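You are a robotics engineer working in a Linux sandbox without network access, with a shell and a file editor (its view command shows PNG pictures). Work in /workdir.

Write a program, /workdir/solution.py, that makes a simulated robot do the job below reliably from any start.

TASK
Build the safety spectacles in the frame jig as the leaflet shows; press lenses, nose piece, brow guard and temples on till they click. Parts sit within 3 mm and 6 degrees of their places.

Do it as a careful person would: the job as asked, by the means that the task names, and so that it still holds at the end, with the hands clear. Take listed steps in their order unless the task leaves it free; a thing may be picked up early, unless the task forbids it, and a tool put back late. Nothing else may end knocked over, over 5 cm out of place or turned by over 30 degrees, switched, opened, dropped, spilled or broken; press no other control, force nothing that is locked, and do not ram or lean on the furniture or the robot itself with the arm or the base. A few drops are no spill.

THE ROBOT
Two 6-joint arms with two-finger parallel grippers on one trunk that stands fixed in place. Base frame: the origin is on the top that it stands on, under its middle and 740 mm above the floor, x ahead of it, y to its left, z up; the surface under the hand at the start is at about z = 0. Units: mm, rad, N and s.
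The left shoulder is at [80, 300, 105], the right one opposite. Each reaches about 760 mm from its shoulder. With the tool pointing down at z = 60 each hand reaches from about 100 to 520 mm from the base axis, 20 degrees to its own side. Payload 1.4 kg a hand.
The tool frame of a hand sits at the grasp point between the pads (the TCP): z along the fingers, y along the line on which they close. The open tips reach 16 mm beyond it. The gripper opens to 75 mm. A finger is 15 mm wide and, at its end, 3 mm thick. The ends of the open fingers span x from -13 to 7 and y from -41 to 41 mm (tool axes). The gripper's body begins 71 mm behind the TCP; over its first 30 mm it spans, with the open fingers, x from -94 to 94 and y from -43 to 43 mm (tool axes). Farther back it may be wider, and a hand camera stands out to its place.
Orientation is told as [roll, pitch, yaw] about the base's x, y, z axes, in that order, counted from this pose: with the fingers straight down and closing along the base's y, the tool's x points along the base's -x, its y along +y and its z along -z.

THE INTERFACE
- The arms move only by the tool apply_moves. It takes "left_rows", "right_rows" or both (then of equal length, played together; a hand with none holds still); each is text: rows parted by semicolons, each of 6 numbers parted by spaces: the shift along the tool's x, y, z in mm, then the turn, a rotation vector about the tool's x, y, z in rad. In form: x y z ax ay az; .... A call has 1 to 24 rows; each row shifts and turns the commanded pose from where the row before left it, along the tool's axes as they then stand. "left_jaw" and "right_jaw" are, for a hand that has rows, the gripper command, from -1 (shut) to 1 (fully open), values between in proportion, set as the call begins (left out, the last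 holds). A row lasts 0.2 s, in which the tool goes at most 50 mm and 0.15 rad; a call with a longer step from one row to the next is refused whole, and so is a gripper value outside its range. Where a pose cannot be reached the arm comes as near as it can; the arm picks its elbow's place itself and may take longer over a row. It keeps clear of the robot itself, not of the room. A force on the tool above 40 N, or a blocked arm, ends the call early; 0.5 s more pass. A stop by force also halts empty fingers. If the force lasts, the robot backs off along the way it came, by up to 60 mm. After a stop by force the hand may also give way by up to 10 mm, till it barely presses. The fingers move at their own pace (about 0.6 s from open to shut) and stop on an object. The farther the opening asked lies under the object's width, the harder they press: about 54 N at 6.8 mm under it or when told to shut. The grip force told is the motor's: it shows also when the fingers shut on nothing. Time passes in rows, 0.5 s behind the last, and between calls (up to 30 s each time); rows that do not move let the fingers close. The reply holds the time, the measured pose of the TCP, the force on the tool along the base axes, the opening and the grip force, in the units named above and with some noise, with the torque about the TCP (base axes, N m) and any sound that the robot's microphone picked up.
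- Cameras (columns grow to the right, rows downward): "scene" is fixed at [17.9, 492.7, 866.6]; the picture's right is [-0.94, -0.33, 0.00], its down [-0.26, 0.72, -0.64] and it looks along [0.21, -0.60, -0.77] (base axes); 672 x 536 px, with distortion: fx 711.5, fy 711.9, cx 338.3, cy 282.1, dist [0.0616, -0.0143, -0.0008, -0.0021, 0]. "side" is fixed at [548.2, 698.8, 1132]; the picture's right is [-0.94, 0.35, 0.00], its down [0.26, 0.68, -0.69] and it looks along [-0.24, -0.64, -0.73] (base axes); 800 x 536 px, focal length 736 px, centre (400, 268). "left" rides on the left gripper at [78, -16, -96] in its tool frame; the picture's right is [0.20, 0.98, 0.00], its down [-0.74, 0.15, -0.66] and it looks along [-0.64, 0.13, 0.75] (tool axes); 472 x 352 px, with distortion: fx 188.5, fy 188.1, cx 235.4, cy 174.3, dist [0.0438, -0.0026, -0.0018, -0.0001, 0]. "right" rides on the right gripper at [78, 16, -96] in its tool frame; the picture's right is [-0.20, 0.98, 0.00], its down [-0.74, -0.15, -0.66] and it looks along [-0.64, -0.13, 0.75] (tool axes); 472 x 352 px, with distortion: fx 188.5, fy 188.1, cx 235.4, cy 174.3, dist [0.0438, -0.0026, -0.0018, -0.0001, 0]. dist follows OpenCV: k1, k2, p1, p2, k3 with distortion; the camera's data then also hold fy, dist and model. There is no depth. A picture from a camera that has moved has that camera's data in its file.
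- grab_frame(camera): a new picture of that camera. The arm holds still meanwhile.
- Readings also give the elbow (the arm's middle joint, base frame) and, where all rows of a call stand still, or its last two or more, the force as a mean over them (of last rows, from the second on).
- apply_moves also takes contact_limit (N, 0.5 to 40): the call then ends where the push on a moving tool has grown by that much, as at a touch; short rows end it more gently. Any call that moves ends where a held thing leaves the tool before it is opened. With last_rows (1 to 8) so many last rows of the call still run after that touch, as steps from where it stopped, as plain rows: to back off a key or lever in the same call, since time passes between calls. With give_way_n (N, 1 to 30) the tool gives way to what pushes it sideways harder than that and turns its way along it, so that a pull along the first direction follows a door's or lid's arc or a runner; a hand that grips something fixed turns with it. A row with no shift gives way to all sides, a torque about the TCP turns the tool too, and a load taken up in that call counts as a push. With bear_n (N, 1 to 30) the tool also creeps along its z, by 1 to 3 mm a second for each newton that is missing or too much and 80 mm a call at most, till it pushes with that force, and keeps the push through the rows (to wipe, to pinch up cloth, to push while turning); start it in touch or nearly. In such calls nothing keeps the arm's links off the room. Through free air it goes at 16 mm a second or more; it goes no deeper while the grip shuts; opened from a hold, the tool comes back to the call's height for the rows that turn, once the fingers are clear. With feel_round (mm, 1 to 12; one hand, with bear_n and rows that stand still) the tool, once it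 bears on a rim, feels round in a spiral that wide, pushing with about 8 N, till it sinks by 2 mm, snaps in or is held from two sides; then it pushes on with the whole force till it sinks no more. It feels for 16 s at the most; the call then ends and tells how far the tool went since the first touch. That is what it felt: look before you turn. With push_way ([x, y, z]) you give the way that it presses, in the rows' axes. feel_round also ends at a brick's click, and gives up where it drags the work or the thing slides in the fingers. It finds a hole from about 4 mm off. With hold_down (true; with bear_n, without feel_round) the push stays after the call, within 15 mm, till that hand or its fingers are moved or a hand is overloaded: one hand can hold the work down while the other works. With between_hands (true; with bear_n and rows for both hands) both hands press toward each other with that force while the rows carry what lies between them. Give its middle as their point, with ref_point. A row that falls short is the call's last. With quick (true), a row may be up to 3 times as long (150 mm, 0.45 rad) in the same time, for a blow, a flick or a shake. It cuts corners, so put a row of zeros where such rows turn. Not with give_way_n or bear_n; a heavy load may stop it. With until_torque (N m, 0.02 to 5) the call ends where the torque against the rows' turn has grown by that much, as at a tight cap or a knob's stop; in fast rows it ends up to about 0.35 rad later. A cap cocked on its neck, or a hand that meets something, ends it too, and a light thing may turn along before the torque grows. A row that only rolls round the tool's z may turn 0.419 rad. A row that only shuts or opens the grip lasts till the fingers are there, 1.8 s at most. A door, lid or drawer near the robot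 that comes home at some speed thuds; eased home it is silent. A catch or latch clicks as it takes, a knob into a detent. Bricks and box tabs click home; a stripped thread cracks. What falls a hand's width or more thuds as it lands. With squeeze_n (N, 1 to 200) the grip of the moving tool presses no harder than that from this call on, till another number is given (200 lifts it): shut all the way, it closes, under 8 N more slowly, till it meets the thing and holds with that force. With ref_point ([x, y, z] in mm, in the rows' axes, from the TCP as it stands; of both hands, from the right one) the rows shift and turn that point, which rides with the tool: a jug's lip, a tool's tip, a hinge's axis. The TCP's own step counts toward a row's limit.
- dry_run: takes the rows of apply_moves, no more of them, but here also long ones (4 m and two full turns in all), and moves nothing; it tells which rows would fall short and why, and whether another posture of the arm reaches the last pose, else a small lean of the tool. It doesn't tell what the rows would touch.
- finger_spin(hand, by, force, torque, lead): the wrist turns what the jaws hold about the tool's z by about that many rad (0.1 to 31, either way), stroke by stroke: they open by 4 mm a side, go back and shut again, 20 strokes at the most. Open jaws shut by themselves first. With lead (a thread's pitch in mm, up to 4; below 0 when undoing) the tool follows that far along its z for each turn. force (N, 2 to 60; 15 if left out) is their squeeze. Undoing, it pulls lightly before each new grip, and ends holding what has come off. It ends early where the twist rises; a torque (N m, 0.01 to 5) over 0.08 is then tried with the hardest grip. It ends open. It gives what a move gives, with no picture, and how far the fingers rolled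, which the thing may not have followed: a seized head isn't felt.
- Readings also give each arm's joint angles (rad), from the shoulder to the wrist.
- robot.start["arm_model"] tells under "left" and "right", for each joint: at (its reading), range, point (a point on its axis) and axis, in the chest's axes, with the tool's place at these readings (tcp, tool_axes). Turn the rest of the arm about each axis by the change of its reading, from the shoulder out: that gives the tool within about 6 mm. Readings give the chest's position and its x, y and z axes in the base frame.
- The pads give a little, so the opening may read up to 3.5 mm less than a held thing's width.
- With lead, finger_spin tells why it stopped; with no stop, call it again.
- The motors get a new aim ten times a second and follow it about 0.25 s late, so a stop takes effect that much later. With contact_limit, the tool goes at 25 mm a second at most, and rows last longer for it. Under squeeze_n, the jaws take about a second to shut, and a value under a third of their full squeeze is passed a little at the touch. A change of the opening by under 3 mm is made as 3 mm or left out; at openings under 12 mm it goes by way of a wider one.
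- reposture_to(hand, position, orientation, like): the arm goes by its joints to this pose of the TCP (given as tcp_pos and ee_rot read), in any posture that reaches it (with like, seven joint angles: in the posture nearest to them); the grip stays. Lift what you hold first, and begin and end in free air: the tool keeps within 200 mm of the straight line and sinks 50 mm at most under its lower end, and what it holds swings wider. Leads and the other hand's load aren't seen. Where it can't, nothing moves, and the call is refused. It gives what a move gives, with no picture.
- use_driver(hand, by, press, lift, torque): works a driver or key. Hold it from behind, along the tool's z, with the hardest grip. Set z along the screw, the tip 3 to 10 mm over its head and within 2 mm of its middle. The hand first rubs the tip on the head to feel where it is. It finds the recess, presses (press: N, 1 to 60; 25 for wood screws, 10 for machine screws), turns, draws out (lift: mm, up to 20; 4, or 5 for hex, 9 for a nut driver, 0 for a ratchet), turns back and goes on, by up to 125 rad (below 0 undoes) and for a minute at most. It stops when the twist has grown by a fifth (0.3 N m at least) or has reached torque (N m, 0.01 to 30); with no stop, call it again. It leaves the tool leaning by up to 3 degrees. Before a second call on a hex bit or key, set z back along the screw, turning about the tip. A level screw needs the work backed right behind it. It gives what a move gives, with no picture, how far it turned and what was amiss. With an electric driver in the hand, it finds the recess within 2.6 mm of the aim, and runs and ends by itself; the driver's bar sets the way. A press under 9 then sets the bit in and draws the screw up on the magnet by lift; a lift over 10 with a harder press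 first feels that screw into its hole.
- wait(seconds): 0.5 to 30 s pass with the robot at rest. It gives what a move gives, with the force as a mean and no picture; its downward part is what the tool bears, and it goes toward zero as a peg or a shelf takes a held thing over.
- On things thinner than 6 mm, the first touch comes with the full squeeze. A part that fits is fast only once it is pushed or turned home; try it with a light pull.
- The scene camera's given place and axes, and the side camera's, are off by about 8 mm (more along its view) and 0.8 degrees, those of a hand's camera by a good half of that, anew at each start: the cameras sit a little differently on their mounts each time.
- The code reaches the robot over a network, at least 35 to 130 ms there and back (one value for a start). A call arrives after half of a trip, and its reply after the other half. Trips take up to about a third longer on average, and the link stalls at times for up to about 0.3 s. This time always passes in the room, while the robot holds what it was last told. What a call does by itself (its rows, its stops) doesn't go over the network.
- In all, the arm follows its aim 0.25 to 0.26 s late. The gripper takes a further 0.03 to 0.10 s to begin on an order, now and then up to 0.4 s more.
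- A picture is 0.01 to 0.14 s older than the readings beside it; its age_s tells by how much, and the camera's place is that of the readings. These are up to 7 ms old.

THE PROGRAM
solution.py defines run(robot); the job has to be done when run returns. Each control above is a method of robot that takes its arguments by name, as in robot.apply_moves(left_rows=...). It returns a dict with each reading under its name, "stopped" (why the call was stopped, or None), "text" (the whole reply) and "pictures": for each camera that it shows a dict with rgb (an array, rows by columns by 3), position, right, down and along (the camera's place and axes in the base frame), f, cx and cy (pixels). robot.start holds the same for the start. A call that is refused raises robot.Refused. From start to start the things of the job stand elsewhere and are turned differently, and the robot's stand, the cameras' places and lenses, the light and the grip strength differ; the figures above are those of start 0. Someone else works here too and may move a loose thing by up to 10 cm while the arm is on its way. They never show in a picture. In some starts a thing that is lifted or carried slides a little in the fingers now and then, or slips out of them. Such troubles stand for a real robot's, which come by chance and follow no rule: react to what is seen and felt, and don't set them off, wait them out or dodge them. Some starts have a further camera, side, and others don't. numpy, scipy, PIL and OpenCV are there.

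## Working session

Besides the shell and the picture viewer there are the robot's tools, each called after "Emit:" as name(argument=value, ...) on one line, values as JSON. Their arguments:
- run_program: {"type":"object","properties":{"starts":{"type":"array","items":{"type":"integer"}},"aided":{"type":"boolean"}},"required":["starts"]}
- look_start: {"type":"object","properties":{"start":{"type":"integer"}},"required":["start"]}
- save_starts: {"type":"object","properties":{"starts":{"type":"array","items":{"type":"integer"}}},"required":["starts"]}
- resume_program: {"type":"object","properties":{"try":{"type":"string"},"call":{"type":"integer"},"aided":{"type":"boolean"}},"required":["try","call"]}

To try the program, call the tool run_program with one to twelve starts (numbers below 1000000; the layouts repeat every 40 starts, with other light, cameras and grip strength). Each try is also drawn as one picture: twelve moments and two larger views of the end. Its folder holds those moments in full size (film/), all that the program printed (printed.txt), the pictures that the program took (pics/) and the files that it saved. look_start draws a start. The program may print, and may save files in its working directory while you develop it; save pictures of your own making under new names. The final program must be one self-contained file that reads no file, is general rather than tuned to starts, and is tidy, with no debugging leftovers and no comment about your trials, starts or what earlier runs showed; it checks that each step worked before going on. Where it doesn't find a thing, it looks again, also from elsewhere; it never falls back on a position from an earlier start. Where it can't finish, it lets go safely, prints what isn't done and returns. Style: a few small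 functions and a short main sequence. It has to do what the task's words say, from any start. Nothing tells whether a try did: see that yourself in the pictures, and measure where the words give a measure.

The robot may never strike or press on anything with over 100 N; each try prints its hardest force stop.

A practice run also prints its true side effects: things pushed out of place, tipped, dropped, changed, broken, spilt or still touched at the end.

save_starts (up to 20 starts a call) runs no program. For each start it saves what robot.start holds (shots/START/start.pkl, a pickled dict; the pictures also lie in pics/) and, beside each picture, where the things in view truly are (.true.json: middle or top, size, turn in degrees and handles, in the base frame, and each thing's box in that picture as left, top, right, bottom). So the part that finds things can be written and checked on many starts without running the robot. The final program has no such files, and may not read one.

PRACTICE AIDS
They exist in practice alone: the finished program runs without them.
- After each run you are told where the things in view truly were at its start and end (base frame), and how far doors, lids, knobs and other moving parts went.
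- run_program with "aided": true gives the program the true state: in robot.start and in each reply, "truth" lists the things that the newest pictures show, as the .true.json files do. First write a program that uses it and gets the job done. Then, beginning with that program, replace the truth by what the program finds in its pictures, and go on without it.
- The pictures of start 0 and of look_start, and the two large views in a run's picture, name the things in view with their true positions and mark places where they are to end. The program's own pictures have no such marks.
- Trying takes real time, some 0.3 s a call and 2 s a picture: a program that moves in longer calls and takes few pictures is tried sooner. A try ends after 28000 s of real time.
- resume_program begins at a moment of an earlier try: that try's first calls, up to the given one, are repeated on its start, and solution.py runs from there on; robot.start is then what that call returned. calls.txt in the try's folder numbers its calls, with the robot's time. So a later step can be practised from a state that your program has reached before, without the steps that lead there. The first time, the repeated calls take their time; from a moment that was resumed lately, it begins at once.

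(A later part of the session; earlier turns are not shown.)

```bash
cd /workdir && wc -l src/*.py dev/*.py
```

```text
    77 src/a_geo.py
   148 src/b_shapes.py
   258 src/c_vision.py
   293 src/d_arm.py
   245 src/e_bench.py
   397 src/f_look.py
   553 src/g_job.py
    23 dev/L.py
    21 dev/an10.py
    21 dev/an8.py
    21 dev/an9.py
    70 dev/arm.py
    41 dev/ba.py
    35 dev/ba2.py
    39 dev/base.py
     7 dev/build.py
    24 dev/c0.py
    17 dev/cal.py
    36 dev/cal2.py
    26 dev/cal3.py
    28 dev/cal4.py
    16 dev/cal5.py
     8 dev/calls.py
    14 dev/cmp.py
    24 dev/col.py
     7 dev/d.py
    31 dev/det.py
     7 dev/dry.py
    19 dev/ed.py
    18 dev/ex1.py
    43 dev/ex10.py
    19 dev/ex11.py
    36 dev/ex12.py
    16 dev/ex13.py
    19 dev/ex14.py
    20 dev/ex2.py
    29 dev/ex3.py
    24 dev/ex4.py
    28 dev/ex5.py
    25 dev/ex6.py
    32 dev/ex7.py
    17 dev/ex8.py
    28 dev/ex9.py
    73 dev/fake.py
     9 dev/fg0.py
    55 dev/fg1.py
    42 dev/fg2.py
    24 dev/fr.py
    23 dev/geo.py
    43 dev/harness.py
    38 dev/kd.py
    21 dev/kd2.py
    36 dev/kin.py
     6 dev/lp.py
    12 dev/mont.py
    13 dev/ms.py
    10 dev/nz.py
    11 dev/on.py
    19 dev/plan.py
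    12 dev/plan2.py
     8 dev/plan3.py
    10 dev/plot.py
    15 dev/q.py
    11 dev/q2.py
    12 dev/resume.py
    16 dev/rp.py
    22 dev/sag.py
    25 dev/sag2.py
    35 dev/sh1.py
     7 dev/sh2.py
    34 dev/sh3.py
    17 dev/show.py
    14 dev/sl.py
    19 dev/sn.py
    16 dev/stiff.py
    13 dev/tr.py
    11 dev/tt.py
   102 dev/vis.py
  3694 total
```

```bash
cd /workdir && cat src/a_geo.py src/b_shapes.py
```

```text
"""Builds the safety spectacles in the frame jig. Lengths are in mm, poses are 4 x 4 matrices."""
from collections import namedtuple
from contextlib import suppress
from functools import partial
from itertools import product

import cv2
import numpy as np
from numpy.linalg import inv, norm
from scipy.optimize import least_squares
from scipy.spatial import cKDTree
from scipy.spatial.transform import Rotation


class Trouble(Exception):
    """A step did not work."""


class NoWay(Trouble):
    """A move could not be planned."""


# ---------------------------------------------------------------- poses

def pose(axes=np.eye(3), at=(0, 0, 0)):
    result = np.eye(4)
    result[:3, :3], result[:3, 3] = axes, at
    return result


def shift(x=0, y=0, z=0):
    return pose(at=(x, y, z))


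def turn(x=0, y=0, z=0):
    """A turn by degrees about x, then y, then z."""
    return pose(Rotation.from_euler("xyz", (x, y, z), degrees=True).as_matrix())


def carry(frame, points):
    """Points given in a frame, or in each of several frames, in the base frame."""
    origin = frame[:, None, :3, 3] if frame.ndim > 2 else frame[:3, 3]
    return np.asarray(points) @ np.swapaxes(frame[..., :3, :3], -1, -2) + origin


def twist(frame, step):
    """The pose shifted by step[:3] and turned about its own origin by the rotation vector step[3:6]."""
    return pose(cv2.Rodrigues(np.array(step[3:6], float))[0] @ frame[:3, :3], frame[:3, 3] + step[:3])


def gap(goal, start):
    """The twist that takes start to goal."""
    spin = Rotation.from_matrix(goal[..., :3, :3] @ np.swapaxes(start[..., :3, :3], -1, -2))
    return np.concatenate([goal[..., :3, 3] - start[..., :3, 3], spin.as_rotvec()], -1)


def apart(one, other):
    """Distance and angle in degrees between two poses."""
    step = gap(one, other)
    return norm(step[:3]), np.degrees(norm(step[3:]))


def flat(place):
    """The pose on the table under a place."""
    return shift(*place[:2, 3]) @ turn(z=np.degrees(np.arctan2(place[1, 0], place[0, 0])))


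def doubt(mm, degrees):
    """The twist by which a pose may be off."""
    return np.r_[np.broadcast_to(mm, 3), np.radians(np.broadcast_to(degrees, 3))]


def ramp(value, low, high):
    return np.clip((value - low) / (high - low), 0, 1)


DOWN, UP = turn(y=180), np.array([0, 0, 1])


# ---------------------------------------------------------------- paints

def tints(colours):
    """Red and blue against green, and the green itself."""
    logs = np.log(colours + 8)
    return logs[..., 0] - logs[..., 1], logs[..., 2] - logs[..., 1], colours[..., 1]


# tone falls from 1 to 0 across a thing's edge; patch tells where a colour is plainly the thing's
Paint = namedtuple("Paint", "tone patch")
NAVY = Paint(lambda red, blue, green: 0.4 * ramp(blue - red, -0.05, 0.3) + 0.6 * ramp(green, 190, 60),
             lambda red, blue, green: (blue > 0.14) & (green < 90))
BLACK = Paint(lambda red, blue, green: ramp(green, 170, 50) * (1 - 0.6 * ramp(blue, 0.15, 0.4)),
              lambda red, blue, green: (abs(blue) < 0.14) & (abs(red) < 0.12) & (green < 88))
GREY = Paint(lambda red, blue, green: ramp(green, 125, 60), BLACK.patch)
WHITE = Paint(lambda red, blue, green: ramp(green, 50, 130), None)
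YELLOW = Paint(lambda red, blue, green: ramp(-blue, 0.15, 0.7) * ramp(red, 0.5, 0.35),
               lambda red, blue, green: (blue < -0.35) & (red < 0.3) & (red > 0))
ORANGE = Paint(lambda red, blue, green: ramp(red, 0.1, 0.5), lambda red, blue, green: red > 0.33)
SKY = Paint(lambda red, blue, green: ramp(blue, 0.01, 0.2), lambda red, blue, green: (blue > 0.11) & (green > 72))
NAVY_AND_ORANGE = Paint(lambda *tint: np.maximum(NAVY.tone(*tint), ORANGE.tone(*tint)),
                        lambda *tint: NAVY.patch(*tint) | ORANGE.patch(*tint))

# ---------------------------------------------------------------- shapes
# Parts are drawn as they sit in the frame: x along the brow, y toward the brow, z up.

def oblong(x0, x1, y0, y1):
    return np.array([[x0, y0], [x1, y0], [x1, y1], [x0, y1]], float)


def strip(start, end, width):
    start, end = np.array(start), np.array(end)
    side = (end - start)[::-1] * [1, -1] / norm(end - start) * width / 2
    return np.array([start - side, start + side, end + side, end - side])


def rounded(corners, radii, steps=4):
    corners, outline = np.array(corners, float), []
    for k, radius in enumerate(np.broadcast_to(radii, len(corners))):
        back, on = (leg / norm(leg) for leg in corners[[k - 1, (k + 1) % len(corners)]] - corners[k])
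        half = np.arccos(back @ on) / 2
        middle = (back + on) / norm(back + on) / np.sin(half)
        for t in np.linspace(0, 1, steps + 1 if radius else 1):
            ray = (back * (1 - t) + on * t) / np.tan(half) - middle
            outline.append(corners[k] + radius * (middle + ray / norm(ray)))
    return np.array(outline)


def prism(outline, low, high, holes=(), axes=(0, 1, 2)):
    """A solid as pairs of matching loops: its outline first, then its holes."""
    return [[np.c_[loop, np.full(len(loop), level)][:, axes] for level in (low, high)] for loop in (outline, *holes)]


def mirrored(solids, axis=0):
    return [[[loop * (1 - 2 * np.eye(3)[axis]) for loop in pair] for pair in solid] for solid in solids]


class Shape:
    """Solids, points along their edges, their paint, and the shapes that show in a picture from above and below."""

    def __init__(self, solids, paint=None, spacing=1.5, marks=(), faces=None):
        self.solids, self.paint, self.faces = solids, paint, faces or [[self, *marks]] * 2
        pairs = [pair for solid in solids for pair in solid]
        starts = np.vstack([np.vstack([a, b, a]) for a, b in pairs])
        edges = np.vstack([np.vstack([np.roll(a, -1, 0), np.roll(b, -1, 0), b]) for a, b in pairs]) - starts
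        lengths = norm(edges, axis=1)
        counts = np.maximum(1, np.round(lengths / spacing)).astype(int)
        along = np.concatenate([(np.arange(n) + 0.5) / n for n in counts])
        self.points = np.repeat(starts, counts, 0) + np.repeat(edges, counts, 0) * along[:, None]
        self.directions = np.repeat(edges / lengths[:, None], counts, 0)
        self.low, self.high = starts.min(0), starts.max(0)
        self.middle, self.size = (self.low + self.high) / 2, norm(self.high - self.low)

    def shown(self, place, view):
        return self.faces[int((inv(place) @ view.camera)[2, 3] < 0)]


FRAME_TOP = 26.85


def frame_solids():
    half = rounded([(0, -0.8), (9.1, -0.8), (15.9, -25), (59.7, -25), (62.4, 6.2), (73.7, 6.2), (73.7, 25), (0, 25)],
                   [0, 0, 13, 13, 0, 0, 0, 0])[1:-1]
    outline = np.vstack([half, half[::-1] * [-1, 1]])
    corners = np.array([(11.5, 13.2), (20.4, -18.9), (54.2, -18.9), (56.9, 13.2)])
    opening = rounded(corners, 6.9)
    seat = rounded((corners - corners.mean(0)) * 1.13 + corners.mean(0), 8.9)
    side = [prism(oblong(64.5, 73.7, 6.2, 25), 26.8, 30), prism(oblong(66, 72, 9, 21), 35.2, 37.5),
            prism(rounded(oblong(28.3, 31.7, 19.3, 22.7), 1.6, 1), 26.8, 32)]
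    return [prism(outline, 22, 24.2, [opening, opening * [-1, 1]]),
            prism(outline, 24.2, FRAME_TOP, [seat, seat * [-1, 1]])] + side + mirrored(side)


def lens_shape(side):
    outline = rounded([(-26, 18), (-16.2, -17.8), (21, -17.8), (24, 18)], 8.8) * [side, 1]
    label = Shape([prism(oblong(7.1, 17.1, 3.1, 13.1) * [side, 1], 6.1, 6.11)], WHITE, 0.8)
    top, bottom = (Shape([prism(outline, level, level + 0.01)], BLACK) for level in (5.8, 0.2))
    return Shape([prism(outline, 0, 6)], BLACK, faces=[[top, label], [bottom]])


def nose_solids():
    leg = [prism(strip((4.54, -4.3), (9.95, -20.3), 3), 0, 12)]
    return [prism(rounded(oblong(-6, 6, -6.2, 6), 0.8, 2), 0, 12)] + leg + mirrored(leg)


def guard_solids():
    lengths = (np.linspace(start, start + 26, 4) for start in (-52, -26, 0, 26))
    return [prism(np.vstack([np.c_[x, 12.3 + 6.7 * (x / 52) ** 2], [(x[-1], 0), (x[0], 0)]]), -4, 4, axes=(0, 2, 1))
            for x in lengths]


def shield_shape(side):
    plate = rounded([(6.9, 0), (6.9, 42), (-8.9, 42), (-34.2, 13.8), (-34.2, 0)], [0, 3, 3, 3, 0], 2)
    collar = prism(oblong(-3.3, 4.2, -5.85, 5.85) * [side, 1], 0, 5.6)
    return Shape([prism(plate, 4.2 * side, 5.8 * side, axes=(2, 0, 1)), collar], SKY, 1, marks=[Shape([collar], SKY, 0.4)])


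def temple_solids():
    sideways = (2, 0, 1)
    return [prism(oblong(-3.1, 3.1, -5.7, 5.7), 0, 14),
            prism(np.array([(-5.6, 14), (5.6, 14), (3.1, 76), (-3.1, 76)]), -2.1, 2.1, axes=sideways),
            prism(oblong(-3.6, 3.6, 76, 94), -2.8, 2.8, axes=sideways),
            prism(strip((-1.4, 93), (-16.9, 118), 7.7), -2.8, 2.8, axes=sideways)]


def finger_solids(opening):
    """Both fingers in the tool frame: at each z their far and near x, inner y, and near and far outer y."""
    levels = [(16, -4.2, 6.8, 0, 2.45, 1.3), (0, -17.9, 7, 0, 5.2, 4.2),
              (-12, -28.4, 7.3, 0.7, 7.2, 6), (-58, -72, 7.8, 3.6, 26, 19.5)]
    loops = [np.array([(far, inner, z), (near, inner, z), (near, outer, z), (far, rear, z)]) + (0, opening / 2, 0)
             for z, far, near, inner, outer, rear in levels]
    finger = [[[a, b]] for a, b in zip(loops, loops[1:])]
    return finger + mirrored(finger, 1)


def palm_solids(opening):
    return [prism(oblong(-92, 9, -26 - opening / 2, 26 + opening / 2), -74, -58),
            prism(oblong(-42, 42, -43, 43), -105, -70)]


FRAME = Shape(frame_solids(), NAVY)
RIGHT_LENS, LEFT_LENS = lens_shape(1), lens_shape(-1)
NOSE = Shape(nose_solids(), YELLOW, 1)
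GUARD = Shape(guard_solids(), ORANGE)
RIGHT_SHIELD, LEFT_SHIELD = shield_shape(1), shield_shape(-1)
TEMPLE = Shape(temple_solids(), NAVY_AND_ORANGE, 1)
```

```bash
cd /workdir && cat src/c_vision.py src/d_arm.py
```

```text
# ---------------------------------------------------------------- vision

FINE = 4  # masks are drawn this many times finer than the picture
BLUR = 0.4  # pixels by which an outline may seem to swell


def camera_pose(picture):
    axes = Rotation.from_matrix(np.c_[picture["right"], picture["down"], picture["along"]])
    return pose(axes.as_matrix(), picture["position"])


def peek(mask, spots):
    columns, rows = np.round(spots).astype(int).T
    return mask[np.clip(rows, 0, mask.shape[0] - 1), np.clip(columns, 0, mask.shape[1] - 1)] > 0


def across(steps):
    return steps[:, ::-1] * [1, -1] / np.maximum(norm(steps, axis=1), 1e-9)[:, None]


class View:
    """A picture and the pose of its camera."""

    def __init__(self, picture, camera):
        self.camera = camera
        self.rgb = picture["rgb"].astype(np.float32)
        bright = self.rgb[self.rgb.min(-1) >= np.percentile(self.rgb.min(-1), 75)]
        self.rgb *= 195 / np.median(bright, 0)
        self.size = np.array(self.rgb.shape[1::-1])
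        self.focal = np.array([picture["f"], picture.get("fy", picture["f"])])
        self.centre = np.array([picture["cx"], picture["cy"]])
        self.lens = np.array(picture.get("dist", np.zeros(5)), float)

    def pixels(self, local):
        k1, k2, p1, p2, k3 = self.lens
        x, y = (local[:, :2] / np.maximum(local[:, 2:], 1)).T
        r = np.minimum(x * x + y * y, 6)
        gain = 1 + r * (k1 + r * (k2 + r * k3))
        return self.centre + self.focal * np.c_[x * gain + 2 * p1 * x * y + p2 * (r + 2 * x * x),
                                                y * gain + 2 * p2 * x * y + p1 * (r + 2 * y * y)]

    def project(self, points):
        return self.pixels(carry(inv(self.camera), points))

    def rays(self, pixels):
        camera = np.array([[self.focal[0], 0, self.centre[0]], [0, self.focal[1], self.centre[1]], [0, 0, 1]])
        flat = cv2.undistortPoints(np.array(pixels, float).reshape(-1, 1, 2), camera, self.lens)[:, 0]
        return np.c_[flat, np.ones(len(flat))] @ self.camera[:3, :3].T

    def ground(self, pixels, level):
        """The points at a level that pixels show."""
        rays = self.rays(pixels)
        return self.camera[:3, 3] + rays * (level - self.camera[2, 3]) / np.minimum(rays[:, 2:], -1e-3)

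    def spots(self, local):
        """Where points in the camera's frame lie in a mask, which has no distortion."""
        return np.clip((local[:, :2] / np.maximum(local[:, 2:], 1) * self.focal + self.centre) * FINE, -3e4, 3e4)

    def mask(self, things):
        """The silhouette of things, each given as solids and a pose."""
        mask = np.zeros(self.size[::-1] * FINE, np.uint8)
        for solids, place in things:
            local = inv(self.camera) @ place
            for solid in solids:
                if carry(local, np.vstack(solid[0]))[:, 2].min() < 5:
                    continue
                pairs = [[np.round(8 * self.spots(carry(local, loop))).astype(np.int32) for loop in pair]
                         for pair in solid]
                for loops in zip(*pairs):
                    cv2.fillPoly(mask, loops, 1, shift=3)
                for a, b in pairs:
                    for wall in np.stack([a, np.roll(a, -1, 0), np.roll(b, -1, 0), b], 1):
                        cv2.fillConvexPoly(mask, wall, 1, shift=3)
        return mask

    def outline(self, shape, place, hidden):
        """The shape's points that lie on its visible outline, their pixels and their outward normals."""
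        local = inv(self.camera) @ place
        points, ahead = carry(local, shape.points), carry(local, shape.points + 0.1 * shape.directions)
        mask, spots, pixels = self.mask([(shape.solids, place)]), self.spots(points), self.pixels(points)
        steps = self.spots(ahead) - spots
        outward = np.where(peek(mask, spots + 1.7 * across(steps)), -1, 1)[:, None]
        normals = across(steps) * outward
        keep = (points[:, 2] > 10) & (pixels > 4).all(1) & (pixels < self.size - 5).all(1)
        keep &= norm(steps, axis=1) * points[:, 2] > 0.03 * FINE * self.focal[0]
        for reach in (-FINE, -1.7, 1.7, 2 * FINE):
            keep &= peek(mask, spots + reach * normals) == (reach < 0)
        for reach in (-2, 0, 2.5):
            keep &= ~peek(hidden, spots + reach * FINE * normals)
        return shape.points[keep], pixels[keep], (across(self.pixels(ahead) - pixels) * outward)[keep]

    def straightened(self):
        """The picture as masks are laid out."""
        flat = (np.mgrid[:self.size[0], :self.size[1]].T.reshape(-1, 2) - self.centre) / self.focal
        return self.colours(self.pixels(np.c_[flat, np.ones(len(flat))]).reshape(*self.size[::-1], 2))

    def colours(self, pixels):
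        pixels = pixels.astype(np.float32)
        return cv2.remap(self.rgb, pixels[..., 0], pixels[..., 1], cv2.INTER_LINEAR, borderMode=cv2.BORDER_REPLICATE)

    def edges(self, tone, pixels, normals, reach):
        """Along each normal, the pixel where the thing's colour ends, and how clear that edge is."""
        if not len(pixels):
            return pixels, np.zeros(0)
        offsets = np.arange(-2 * reach - 5, 2 * reach + 6) / 2
        lines = pixels[:, None] + offsets[:, None] * normals[:, None]
        colours = sum(self.colours(lines + side * across(normals)[:, None]) for side in (-0.7, 0, 0.7)) / 3
        likeness, slope = tone(*tints(colours)), norm(colours[:, 2:] - colours[:, :-2], axis=2)
        slope = (slope[:, :-2] + 2 * slope[:, 1:-1] + slope[:, 2:]) / 4
        before, here, after, offsets = slope[:, 2:-4], slope[:, 3:-3], slope[:, 4:-2], offsets[5:-5]
        clear = np.clip(likeness[:, 2:-8] - likeness[:, 8:-2], 0, 1) * np.minimum(here / 15, 1)
        clear *= (here >= before) & (here >= after)
        best = np.arange(len(pixels)), np.argmax(clear * np.sqrt(here) * np.exp(-0.7 * (offsets / reach) ** 2), 1)
        bend = np.minimum(before[best] - 2 * here[best] + after[best], -1e-6)
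        offset = offsets[best[1]] + np.clip((before[best] - after[best]) / bend, -1, 1) / 4
        return pixels + offset[:, None] * normals, clear[best]


# hidden masks what covers the shape in the view; where gives the shape's pose for the values of a fit
Sight = namedtuple("Sight", "shape view hidden where")


def sights_of(shape, view, hidden, where):
    return [Sight(each, view, hidden, where) for each in shape.shown(where(np.zeros(12)), view)]


class Fit:
    """The values, zero within their doubts, that lay the outlines of shapes on the edges in views.

    felt gives a further miss for the values. place is the first shape's pose; for each sight, counts holds how many
    points of the outline were found, and qualities their share.
    """

    def __init__(self, sights, doubts, reaches=(6, 4, 2, 2), start=(), felt=lambda values: 0):
        self.sights, self.felt = sights, felt
        self.doubts = np.r_[doubts, [BLUR] * len(sights)]
        self.values = np.r_[start, np.zeros(len(self.doubts) - len(start))]
        for reach in reaches:
            self.matches = []
            for shape, view, hidden, where in sights:
                points, pixels, normals = view.outline(shape, where(self.values), hidden)
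                self.matches.append((points, normals, *view.edges(shape.paint.tone, pixels, normals, reach)))
            for scale in (reach / 2, reach / 3, reach / 4):
                self.improve(scale)
        found = [(np.abs(misses) < 0.8) & (match[-1] > 0.08) for misses, match in zip(self.misses(), self.matches)]
        self.counts = np.array([each.sum() for each in found])
        self.qualities = self.counts / [max(len(each), 12) for each in found]
        self.share = self.counts.sum() / max(sum(map(len, found)), 12)
        self.place, self.quality, self.score = sights[0].where(self.values), self.qualities[0], self.counts @ self.qualities

    def misses(self, step=0):
        values = self.values + step
        return [((sight.view.project(carry(sight.where(values), points)) - edges) * normals).sum(1) + swell
                for sight, (points, normals, edges, _), swell in zip(self.sights, self.matches, values[-len(self.sights):])]

    def improve(self, scale):
        steps = np.vstack([0 * self.doubts, np.diag(self.doubts) / 1000])
        misses, *moved = (np.concatenate([*self.misses(step), [self.felt(self.values + step)]]) for step in steps)
        slopes, clear = (moved - misses) * 1000, np.concatenate([match[-1] for match in self.matches])
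        weights = np.minimum(3 * clear, 1) * (clear > 0.08) / (1 + (misses[:-1] / scale) ** 2) ** 2 / max(scale, 1) ** 2
        weighted = slopes * np.r_[weights, 1]
        pull = weighted @ misses + self.values / self.doubts
        self.values = self.values - self.doubts * np.linalg.solve(weighted @ slopes.T + np.eye(len(pull)), pull)


def around(mm):
    return np.vstack([np.zeros(3), mm * np.eye(3), -mm * np.eye(3)])


def best_fit(sights, doubts, starts, **options):
    """The best of the fits that begin at several values."""
    rough = max((Fit(sights, doubts, (10, 6, 3), start, **options) for start in starts), key=lambda fit: fit.score)
    return Fit(sights, doubts, (3, 2, 2), rough.values, **options)


def fit_near(shape, view, hidden, guess, doubts, mm):
    """The best fit of a shape from starts so many mm around a guess."""
    return best_fit(sights_of(shape, view, hidden, partial(twist, guess)), doubts, around(mm))


# A patch of paint: pixels on its rim, their span, the ray through its middle, and each pixel's distance from the paint.
Patch = namedtuple("Patch", "view hidden rim span ray distance")


def patches(view, hidden, shape, allowed):
    """The patches over allowed ground that have a shape's paint and about its size."""
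    covered = cv2.dilate(hidden[::FINE, ::FINE], np.ones((3, 3)))
    painted = shape.paint.patch(*tints(cv2.GaussianBlur(view.straightened(), (0, 0), 0.7))) & (covered == 0)
    painted = cv2.morphologyEx(painted.astype(np.uint8), cv2.MORPH_OPEN, np.ones((2, 2)))
    painted = cv2.morphologyEx(painted, cv2.MORPH_CLOSE, np.ones((4, 4)))
    rims = [rim for rim in cv2.findContours(painted, cv2.RETR_EXTERNAL, cv2.CHAIN_APPROX_NONE)[0] if len(rim) > 16]
    distance = cv2.distanceTransform(cv2.drawContours(1 - covered, rims, -1, 0, -1), cv2.DIST_L2, 3)
    for rim in (rim[:, 0] for rim in rims):
        ray = view.camera[:3, :3] @ np.r_[((rim.min(0) + rim.max(0)) / 2 - view.centre) / view.focal, 1]
        depth, span = (view.camera[2, 3] - 15) / max(-ray[2], 0.01), norm(np.ptp(rim, axis=0))
        free = rim[~peek(cv2.dilate(covered, np.ones((3, 3))), rim)]
        if (ray[2] < -0.2 and len(free) > 10 and 0.3 < span * depth / view.focal[0] / shape.size < 2.6
                and allowed(view.camera[:3, 3] + ray * depth)):
            yield Patch(view, hidden, free[::len(free) // 50 + 1], span, ray / norm(ray), distance)


def cloud_spots(view, points, places):
    clouds = carry(inv(view.camera) @ places, points)
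    return view.spots(clouds.reshape(-1, 3)).reshape(len(places), -1, 2) / FINE


def centred(points, places, patches):
    """The places, shifted so that the points lie amid the patches. With a single patch they keep their level."""
    places, eye, ray = places.copy(), patches[0].view.camera[:3, 3], patches[0].ray
    middles = carry(places, points).mean(1)
    places[:, :3, 3] += eye + ray * (middles[:, 2:] - eye[2]) / ray[2] - middles
    sideways = [np.eye(3) - np.outer(patch.ray, patch.ray) for patch in patches]
    for _ in range(3):
        pull = 0
        for (view, _, _, _, ray, _), side in zip(patches, sideways):
            spots, local = cloud_spots(view, points, places), carry(inv(view.camera) @ places, points).mean(1)
            off = view.spots(ray[None] @ view.camera[:3, :3] * 100) / FINE - (spots.min(1) + spots.max(1)) / 2
            pull += off * local[:, 2:] / view.focal @ view.camera[:3, :2].T @ side
        places[:, :3, 3] += pull @ inv(sum(sideways) + np.diag([0, 0, 0.02]))
    return places


def misfits(points, places, patches):
    """How badly the points match the patches at each place, as a share of their span."""
    costs = 0
    for view, _, rim, span, _, distance in patches:
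        spots = cloud_spots(view, points, places)
        columns, rows = np.clip(spots, 0, view.size - 1).round().astype(int).T
        costs += (distance[rows, columns].mean(0) + [cKDTree(each).query(rim)[0].mean() for each in spots]) / span
    return costs / len(patches)


def lay(shape, rest, patches, dice=None):
    """The misfits and places, best first, of a shape turned in a rest to match patches. With dice it may lean."""
    points = shape.shown(rest, patches[0].view)[0].points
    points = points[::len(points) // 200 + 1]
    places = centred(points, np.array([turn(z=yaw) @ rest for yaw in range(0, 360, 12)]), patches)
    costs = misfits(points, places, patches)
    for spread in (1, 0.8, 0.6, 0.4, 0.25, 0.15) if dice else ():
        best = places[np.argsort(costs)[:8]] @ shift(*shape.middle)
        steps = dice.normal(0, spread * doubt(shape.size / 12, [22, 22, 10]), (30, 6)) * np.linspace(0, 1, 30)[:, None]
        places = np.array([twist(place, step) for place in best for step in steps]) @ shift(*-shape.middle)
        sunk = np.maximum(-2 - carry(places, points)[..., 2].min(1), 0)
        costs = misfits(points, places, patches) + sunk / shape.size / 2
    return [(costs[k], places[k]) for k in np.argsort(costs)]


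def spot(view, hidden, shape, rests, allowed):
    """Fits of a shape, lying in one of its rests, to the patches of its paint."""
    fits = []
    for patch in patches(view, hidden, shape, allowed):
        matches = sorted((match for rest in rests for match in lay(shape, rest, [patch])), key=lambda match: match[0])
        for misfit, place in (match for match in matches[:4] if match[0] < 0.25):
            fit = Fit(sights_of(shape, view, hidden, partial(twist, place)), doubt([9, 9, 4], [2, 2, 12]), (5, 3, 2, 2))
            fit.misfit, fit.patch = misfit, patch
            fits.append(fit)
    return sorted(fits, key=lambda fit: fit.misfit - fit.quality / 4)


# ---------------------------------------------------------------- arms

JOINTS = [0, 1, 3, 4, 5, 6]
SHOULDER, WRIST = np.eye(6)[1], np.array([0, 0, 0, 1, 1, 1])
GAIN = np.array([80, 80, 80, 10, 10, 10]) * 1e3  # N mm for each rad that a joint is off its aim
DRAG = np.array([5, 6, 14, 13, 12, 12]) * 1e-3  # rad by which friction keeps an unloaded joint behind its aim
WRIST_BALLS = np.array([(80, 0, -104, 30), (77, 0, -131, 38), (0, 0, -112, 46), (0, 0, -145, 38),
                        (0, 42, -85, 22), (0, -42, -85, 22)], float)
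LINK_RADIUS = 38
TIPS = shift(1.4, 0, 16)
FLEX = 0.6  # mm by which the arm gives, unseen by its joints, in a light touch


def lowest_tip(tool):
    """Where the shut fingertips meet a level face."""
    return TIPS @ shift(x=-5.5 * np.clip(tool[2, 0] / 0.1, -1, 1))


def hand_balls(opening):
    """Centres and radii of balls that cover the wrist, the fingers and the palm."""
< truncated lines 281-285 >
... np.vstack([WRIST_BALLS[:, :3], points]), np.r_[WRIST_BALLS[:, 3], 0.06 * (16 - points[:, 2])]


class Arm:
    """One arm. Its joint angles are the true ones as far as they are known: the readings plus bias."""

    def __init__(self, robot, side):
        self.robot, self.side, self.reply = robot, side, robot.start
        model, chest = robot.start["arm_model"][side], np.array(robot.start["chest position"])
        self.zero, self.limits, self.pivots, axes = (np.array(model[key], float)[JOINTS]
                                                     for key in ("at", "range", "point", "axis"))
        self.pivots, self.axes = self.pivots + chest, axes / norm(axes, axis=1)[:, None]
        self.home = pose(Rotation.from_matrix(np.array(model["tool_axes"]).T).as_matrix(), model["tcp"] + chest)
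        self.bias, self.base = np.zeros(6), np.eye(4)
        self.lags = {way: np.zeros(6) for way in (-1, 0, 1)}  # how far joints rest off their aim, by the way they came
        self.eye = inv(self.reading()) @ camera_pose(robot.start["pictures"][side])  # the camera's pose on the tool
        self.aim, self.synced = self.reading(), False  # the pose last sent, and whether the robot still aims at it
        self.other = None
        self.seen = []  # joint readings, and the frame's pose before the camera at them
        self.load = self.grip = self.held = None  # the part in the fingers, the grip meant, and its pose in the tool
        self.clicks = 0  # how often the present part was heard to snap in, less how often it popped out

    def move_base(self, move):
        """Takes on an error of the base's pose."""
        self.pivots, self.axes = carry(move, self.pivots), self.axes @ move[:3, :3].T
        self.home, self.aim, self.base = move @ self.home, move @ self.aim, move @ self.base

    def chain(self, angles):
        """Tool poses, joint pivots and joint axes for rows of joint angles."""
        angles = np.atleast_2d(angles)
        links, pivots, axes = np.tile(np.eye(4), (len(angles), 1, 1)), [], []
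        for change, pivot, axis in zip((angles - self.zero).T, self.pivots, self.axes):
            pivots.append(links[:, :3, :3] @ pivot + links[:, :3, 3])
            axes.append(links[:, :3, :3] @ axis)
            step = np.tile(np.eye(4), (len(angles), 1, 1))
            step[:, :3, :3] = Rotation.from_rotvec(change[:, None] * axis).as_matrix()
            step[:, :3, 3] = pivot - step[:, :3, :3] @ pivot
            links = links @ step
        return links @ self.home, np.stack(pivots, 1), np.stack(axes, 1)

    def tool(self, angles=None):
        return self.chain(self.angles() if angles is None else angles)[0][0]

    def rates(self, angles, point):
        """How a point that rides with the tool shifts and turns with each joint."""
        _, pivots, axes = self.chain(angles)
        return np.c_[np.cross(axes[0], point - pivots[0]), axes[0]].T

    def solve(self, tools, seed=None):
        """Joint angles for tool poses, and how far they stay from their limits (negative: out of reach)."""
        tools = np.reshape(tools, (-1, 4, 4))
        angles = np.tile([0, 0.45, 1.4, 1.2, 1.57, 0] if seed is None else seed, (len(tools), 1))
        if seed is None:
            bearing = np.arctan2(*(tools[:, :2, 3] - 150 * tools[:, :2, 2] - self.pivots[0, :2]).T[::-1])
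            angles[:, 0] = bearing * self.axes[0, 2]
            angles[:, 5] = (bearing - np.arctan2(-tools[:, 0, 1], tools[:, 1, 1])) * self.axes[0, 2]
        for _ in range(30):
            now, pivots, axes = self.chain(angles)
            miss = gap(tools, now) * [1, 1, 1, 200, 200, 200]
            if np.abs(miss).max() < 1e-3:
                break
            rates = np.concatenate([np.cross(axes, now[:, None, :3, 3] - pivots), 200 * axes], 2)
            step = np.linalg.solve(rates @ rates.transpose(0, 2, 1) + np.eye(6), rates @ miss[..., None])[..., 0]
            angles += step / np.maximum(1, np.abs(step).max(1) / 0.4)[:, None]
        angles[:, 5] = (angles[:, 5] + np.pi) % (2 * np.pi) - np.pi
        room = np.minimum(angles - self.bias - self.limits[:, 0], self.limits[:, 1] - angles + self.bias).min(1)
        room = np.minimum(room, np.minimum(2.7 - angles[:, 2], 1.3 - np.abs(angles[:, 4] - np.pi / 2)))
        return angles, np.where(norm(miss, axis=1) < 0.5, room, -1)

    def reach(self, tool):
        (angles,), (spare,) = self.solve(tool)
        if spare < 0:
            raise NoWay(f"out of the {self.side} arm's reach")
        return angles

    def reading(self):
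        axes = Rotation.from_euler("xyz", self.reply[self.side + "_ee_rot"]).as_matrix()
        return self.base @ pose(axes, self.reply[self.side + "_tcp_pos"]) @ DOWN

    def angles(self):
        return self.solve(self.reading(), np.array(self.reply[self.side + "_joint angles"])[JOINTS])[0][0] + self.bias

    def opening(self):
        return self.reply[self.side + "_gripper_width"]

    def body(self, angles, opening, loaded=True):
        """Centres and radii of balls that cover the links, the hand and its load."""
        tools, pivots, _ = self.chain(angles)
        points, radii = hand_balls(opening)
        load = carry(self.held, self.load.shape.points[::12]) if self.load and loaded else np.zeros((0, 3))
        links = np.stack([pivots[:, k] + (pivots[:, k + 1] - pivots[:, k]) * t for k, count in enumerate((1, 6, 6, 2))
                          for t in np.arange(count) / count], 1)
        return (np.hstack([links, carry(tools, np.vstack([points, load]))]),
                np.r_[np.full(15, LINK_RADIUS), radii, np.zeros(len(load))])

    def drag(self, angles):
        """How far friction keeps each joint behind its aim. The shoulder's grows as the arm reaches out."""
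        return DRAG + SHOULDER * 3.5e-5 * norm((self.chain(angles)[1][0, 4] - self.pivots[0])[:2])

    def play(self, angles, opening=None, **options):
        """Sends the aim through rows of joint angles."""
        if opening is not None:
            options[self.side + "_jaw"] = float(np.clip(opening / 37.5 - 1, -1, 1))
        if not self.synced:
            self.resync()
        rows = []
        for aim in self.chain(np.array(angles) - self.bias + self.lags[0])[0]:
            step = gap(inv(self.aim) @ aim, np.eye(4))
            count = int(max(norm(step[:3]) / 48, norm(step[3:]) / 0.145)) + 1
            back = Rotation.from_rotvec(np.outer(np.arange(count), -step[3:] / count))
            rows += [" ".join(f"{value:.5f}" for value in np.r_[moved, step[3:]] / count)
                     for moved in back.apply(step[:3])]
            self.aim = aim
        for first in range(0, len(rows), 24):
            problem = self.send(**{self.side + "_rows": "; ".join(rows[first:first + 24])}, **options)
            if problem:
                self.resync()
                raise Trouble(f"{self.side} arm: {problem}")

    def send(self, **arguments):
        """Makes one call and tells what went wrong in it, if anything."""
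        try:
            self.reply = self.other.reply = self.robot.apply_moves(**arguments)
        except self.robot.Refused as refusal:
            return str(refusal)
        stopped = self.listen(self.reply)["stopped"] or ""
        if self.load and ("left the tool" in stopped or self.opening() < 0.3 * self.grip.width):
            part, self.load = self.load, None
            part.place, part.lost_at = None, (self.tool() @ TIPS)[:3, 3] * [1, 1, 0]
            return f"the {part.name} has slipped out"
        return stopped or ("out of reach" if "out of reach" in self.reply["text"] else None)

    def listen(self, reply):
        heard = str(reply.get("heard"))
        self.clicks += heard.count("snap") - heard.count("pop")
        if reply.get("heard"): print("   heard", self.robot.n, heard)  #D
        return reply

    def resync(self):
        """Sets the robot's aim to the present pose, so that it is known. That shifts the other arm's aim too."""
        self.aim, self.synced, self.other.synced = self.reading(), True, False
        position, orientation, like = (self.reply[f"{self.side}_{key}"] for key in ("tcp_pos", "ee_rot", "joint angles"))
        with suppress(self.robot.Refused):
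            self.reply = self.robot.reposture_to(hand=self.side, position=position, orientation=orientation, like=like)

    def between(self, start, goal, pace):
        """Joint angles on the way from start to goal, so many mm apart."""
        probe = self.chain(np.linspace(start, goal, 9))[0]
        steps = gap(probe[1:], probe[:-1])
        length = 8 * max(norm(steps[:, :3], axis=1).max(), 250 * norm(steps[:, 3:], axis=1).max())
        return list(np.linspace(start, goal, int(length / pace) + 2)[1:])

    def ways_out(self, angles):
        """These joint angles, and others at which the tool is drawn back or lifted."""
        tool = self.tool(angles)
        steps = product((30, 60, 100), (UP, -tool[:3, 2], 0.6 * (UP - tool[:3, 2]), 0.7 * (tool[:3, 0] - tool[:3, 2])))
        ends, spare = self.solve([shift(*length * way) @ tool for length, way in steps], angles)
        return np.vstack([angles, angles, ends[spare > 0.03]])

    def glide(self, tool, pace=8):
        """Moves the tool on a straight line, aiming past the joints' friction."""
        start = self.angles()
        here = self.tool(start)
        step = gap(tool, here)
        count = int(max(norm(step[:3]), 200 * norm(step[3:])) / pace) + 1
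        way, spare = self.solve([twist(here, step * t) for t in np.linspace(0, 1, count + 1)[1:]], start)
        if spare.min() < -0.25:
            raise NoWay(f"out of the {self.side} arm's reach")
        way = np.clip(way, *(self.limits.T + self.bias + [[0.03], [-0.03]]))
        way += self.drag(way[-1]) * np.clip((way[-1] - start) / 0.004, -1, 1)
        self.play([*way, way[-1]])

    def rise(self, height, pace=8):
        self.glide(shift(z=height) @ self.tool(), pace)

    def jaws(self, opening, squeeze=200):
        """Opens or shuts the fingers and waits till they rest."""
        self.play([self.angles()] * 4, opening, squeeze_n=squeeze)
        for _ in range(5):
            before = self.opening()
            if abs(before - opening) < 1:
                break
            self.play([self.angles()] * 2)
            if abs(self.opening() - before) < 0.3:
                break

    def landing(self, angles, rider, level):
        """The joint angles after the shoulder alone has taken a pose that rides with the tool to a level."""
        for _ in range(3):
            point = (self.tool(angles) @ rider)[:3, 3]
            angles = angles + SHOULDER * (level - point[2]) / self.rates(angles, point)[2, 1]
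        return angles

    def nudge(self, goal, joints=1, clear=UP):
        """Sets some joints finely. They stick, so each takes a run-up, from the clear side, and its lag is learnt."""
        drag = self.drag(goal)
        ways = joints * np.where(clear @ self.rates(goal, (self.tool(goal) @ TIPS)[:3, 3])[:3] > 50, -1, 1)
        back = goal - ways * (1.7 * drag + 0.007)
        ahead = goal + ways * drag + sum(self.lags[way] * (ways == way) for way in (-1, 1))
        self.play([back, back, ahead, ahead])
        miss = np.clip(goal - self.angles(), -0.006, 0.006)
        for way, lags in self.lags.items():
            self.lags[way] = np.clip(lags + 0.2 * miss * ((ways == way) | (way == 0)), -0.008, 0.008)

    def hover(self, tool, rider, height):
        """The joint angles from which the shoulder alone, sinking the rider by that height, takes the tool to a pose."""
        return self.landing(self.reach(tool), rider, (tool @ rider)[2, 3] + height)

    def line_up(self, rider, goal, within, clear=UP):
        """Sets the wrist so that a landing takes the rider to within so many mm of the goal."""
        rest = self.angles()
        for attempt in range(6):
            landing = self.landing(self.angles(), rider, goal[2, 3])
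            place = self.tool(landing) @ rider
            rates = self.rates(landing, place[:3, 3])
            rates = (rates - np.outer(rates[:, 1], rates[2] / rates[2, 1]))[[0, 1, 5], 3:]
            change = np.r_[0, 0, 0, np.linalg.solve(rates, gap(goal, place)[[0, 1, 5]])]
            joints = WRIST * (np.abs(change) > within * (1 + attempt / 4) / np.array([1, 1, 1, 240, 190, 35]))
            if not attempt: miss = gap(goal, place)[[0, 1, 5]] * [1, 1, 57.3]  #D
            if not joints.any():
                break
            self.nudge(np.where(WRIST, self.angles() + joints * np.clip(change, -0.04, 0.04), rest), joints, clear)
        print("     line", self.robot.n, attempt, miss, gap(goal, place)[[0, 1, 5]] * [1, 1, 57.3], (self.lags[0] * 1e3).round(), (self.lags[1] * 1e3).round())  #D

    def level(self, rider):
        return (self.tool() @ rider)[2, 3]

    def land(self, rider, level):
        """Takes the rider to a level by the shoulder alone, while friction holds the other joints."""
        start = self.angles()
        goal = self.landing(start, rider, level)
        drag = SHOULDER * self.drag(goal) * np.sign(goal - start)
        self.play([angles + drag for angles in self.between(start, goal, 2) + [goal]])

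    def settle(self, rider, level):
        """Lands the rider at a level, and again from above if it has come to rest far from it."""
        for attempt in range(3):
            if attempt:
                self.land(rider, level + 8)
            self.land(rider, level)
            print("     settle", self.robot.n, round(self.level(rider) - level, 2))  #D
            if abs(self.level(rider) - level) < 2:
                break

    def feel(self, rider, high, low):
        """Lands the rider at ever lower levels. Tells whether something has held it up."""
        start = self.angles()
        step = -0.008 * self.rates(start, (self.tool() @ rider)[:3, 3])[2, 1]
        self.land(rider, high)
        for level in np.arange(high - step, low - 2 * step, -step):
            before = self.level(rider)
            self.play([self.landing(start, rider, level) + SHOULDER * self.drag(start)] * 2)
            print("      feel", self.robot.n, round(before, 2), round(level, 1), round(self.level(rider), 2), self.reply[self.side + "_wrist_force"])  #D
            if self.level(rider) > max(level + 1.4 * step, before - 0.4 * step):
                return True
            if self.level(rider) < low:
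                break
        return False

    def push(self, start, rider, force):
        """Bears straight down with about that force on a rider that is held up at these joint angles."""
        strain = SHOULDER * self.drag(start) - force * self.rates(start, (self.tool(start) @ rider)[:3, 3])[2] / GAIN
        self.play([start + strain * share for share in (0.8, 0.9, 1, 1)])

    def look(self):
        picture = self.listen(self.robot.grab_frame(camera=self.side))["pictures"][self.side]
        return View(picture, self.tool() @ self.eye)
```

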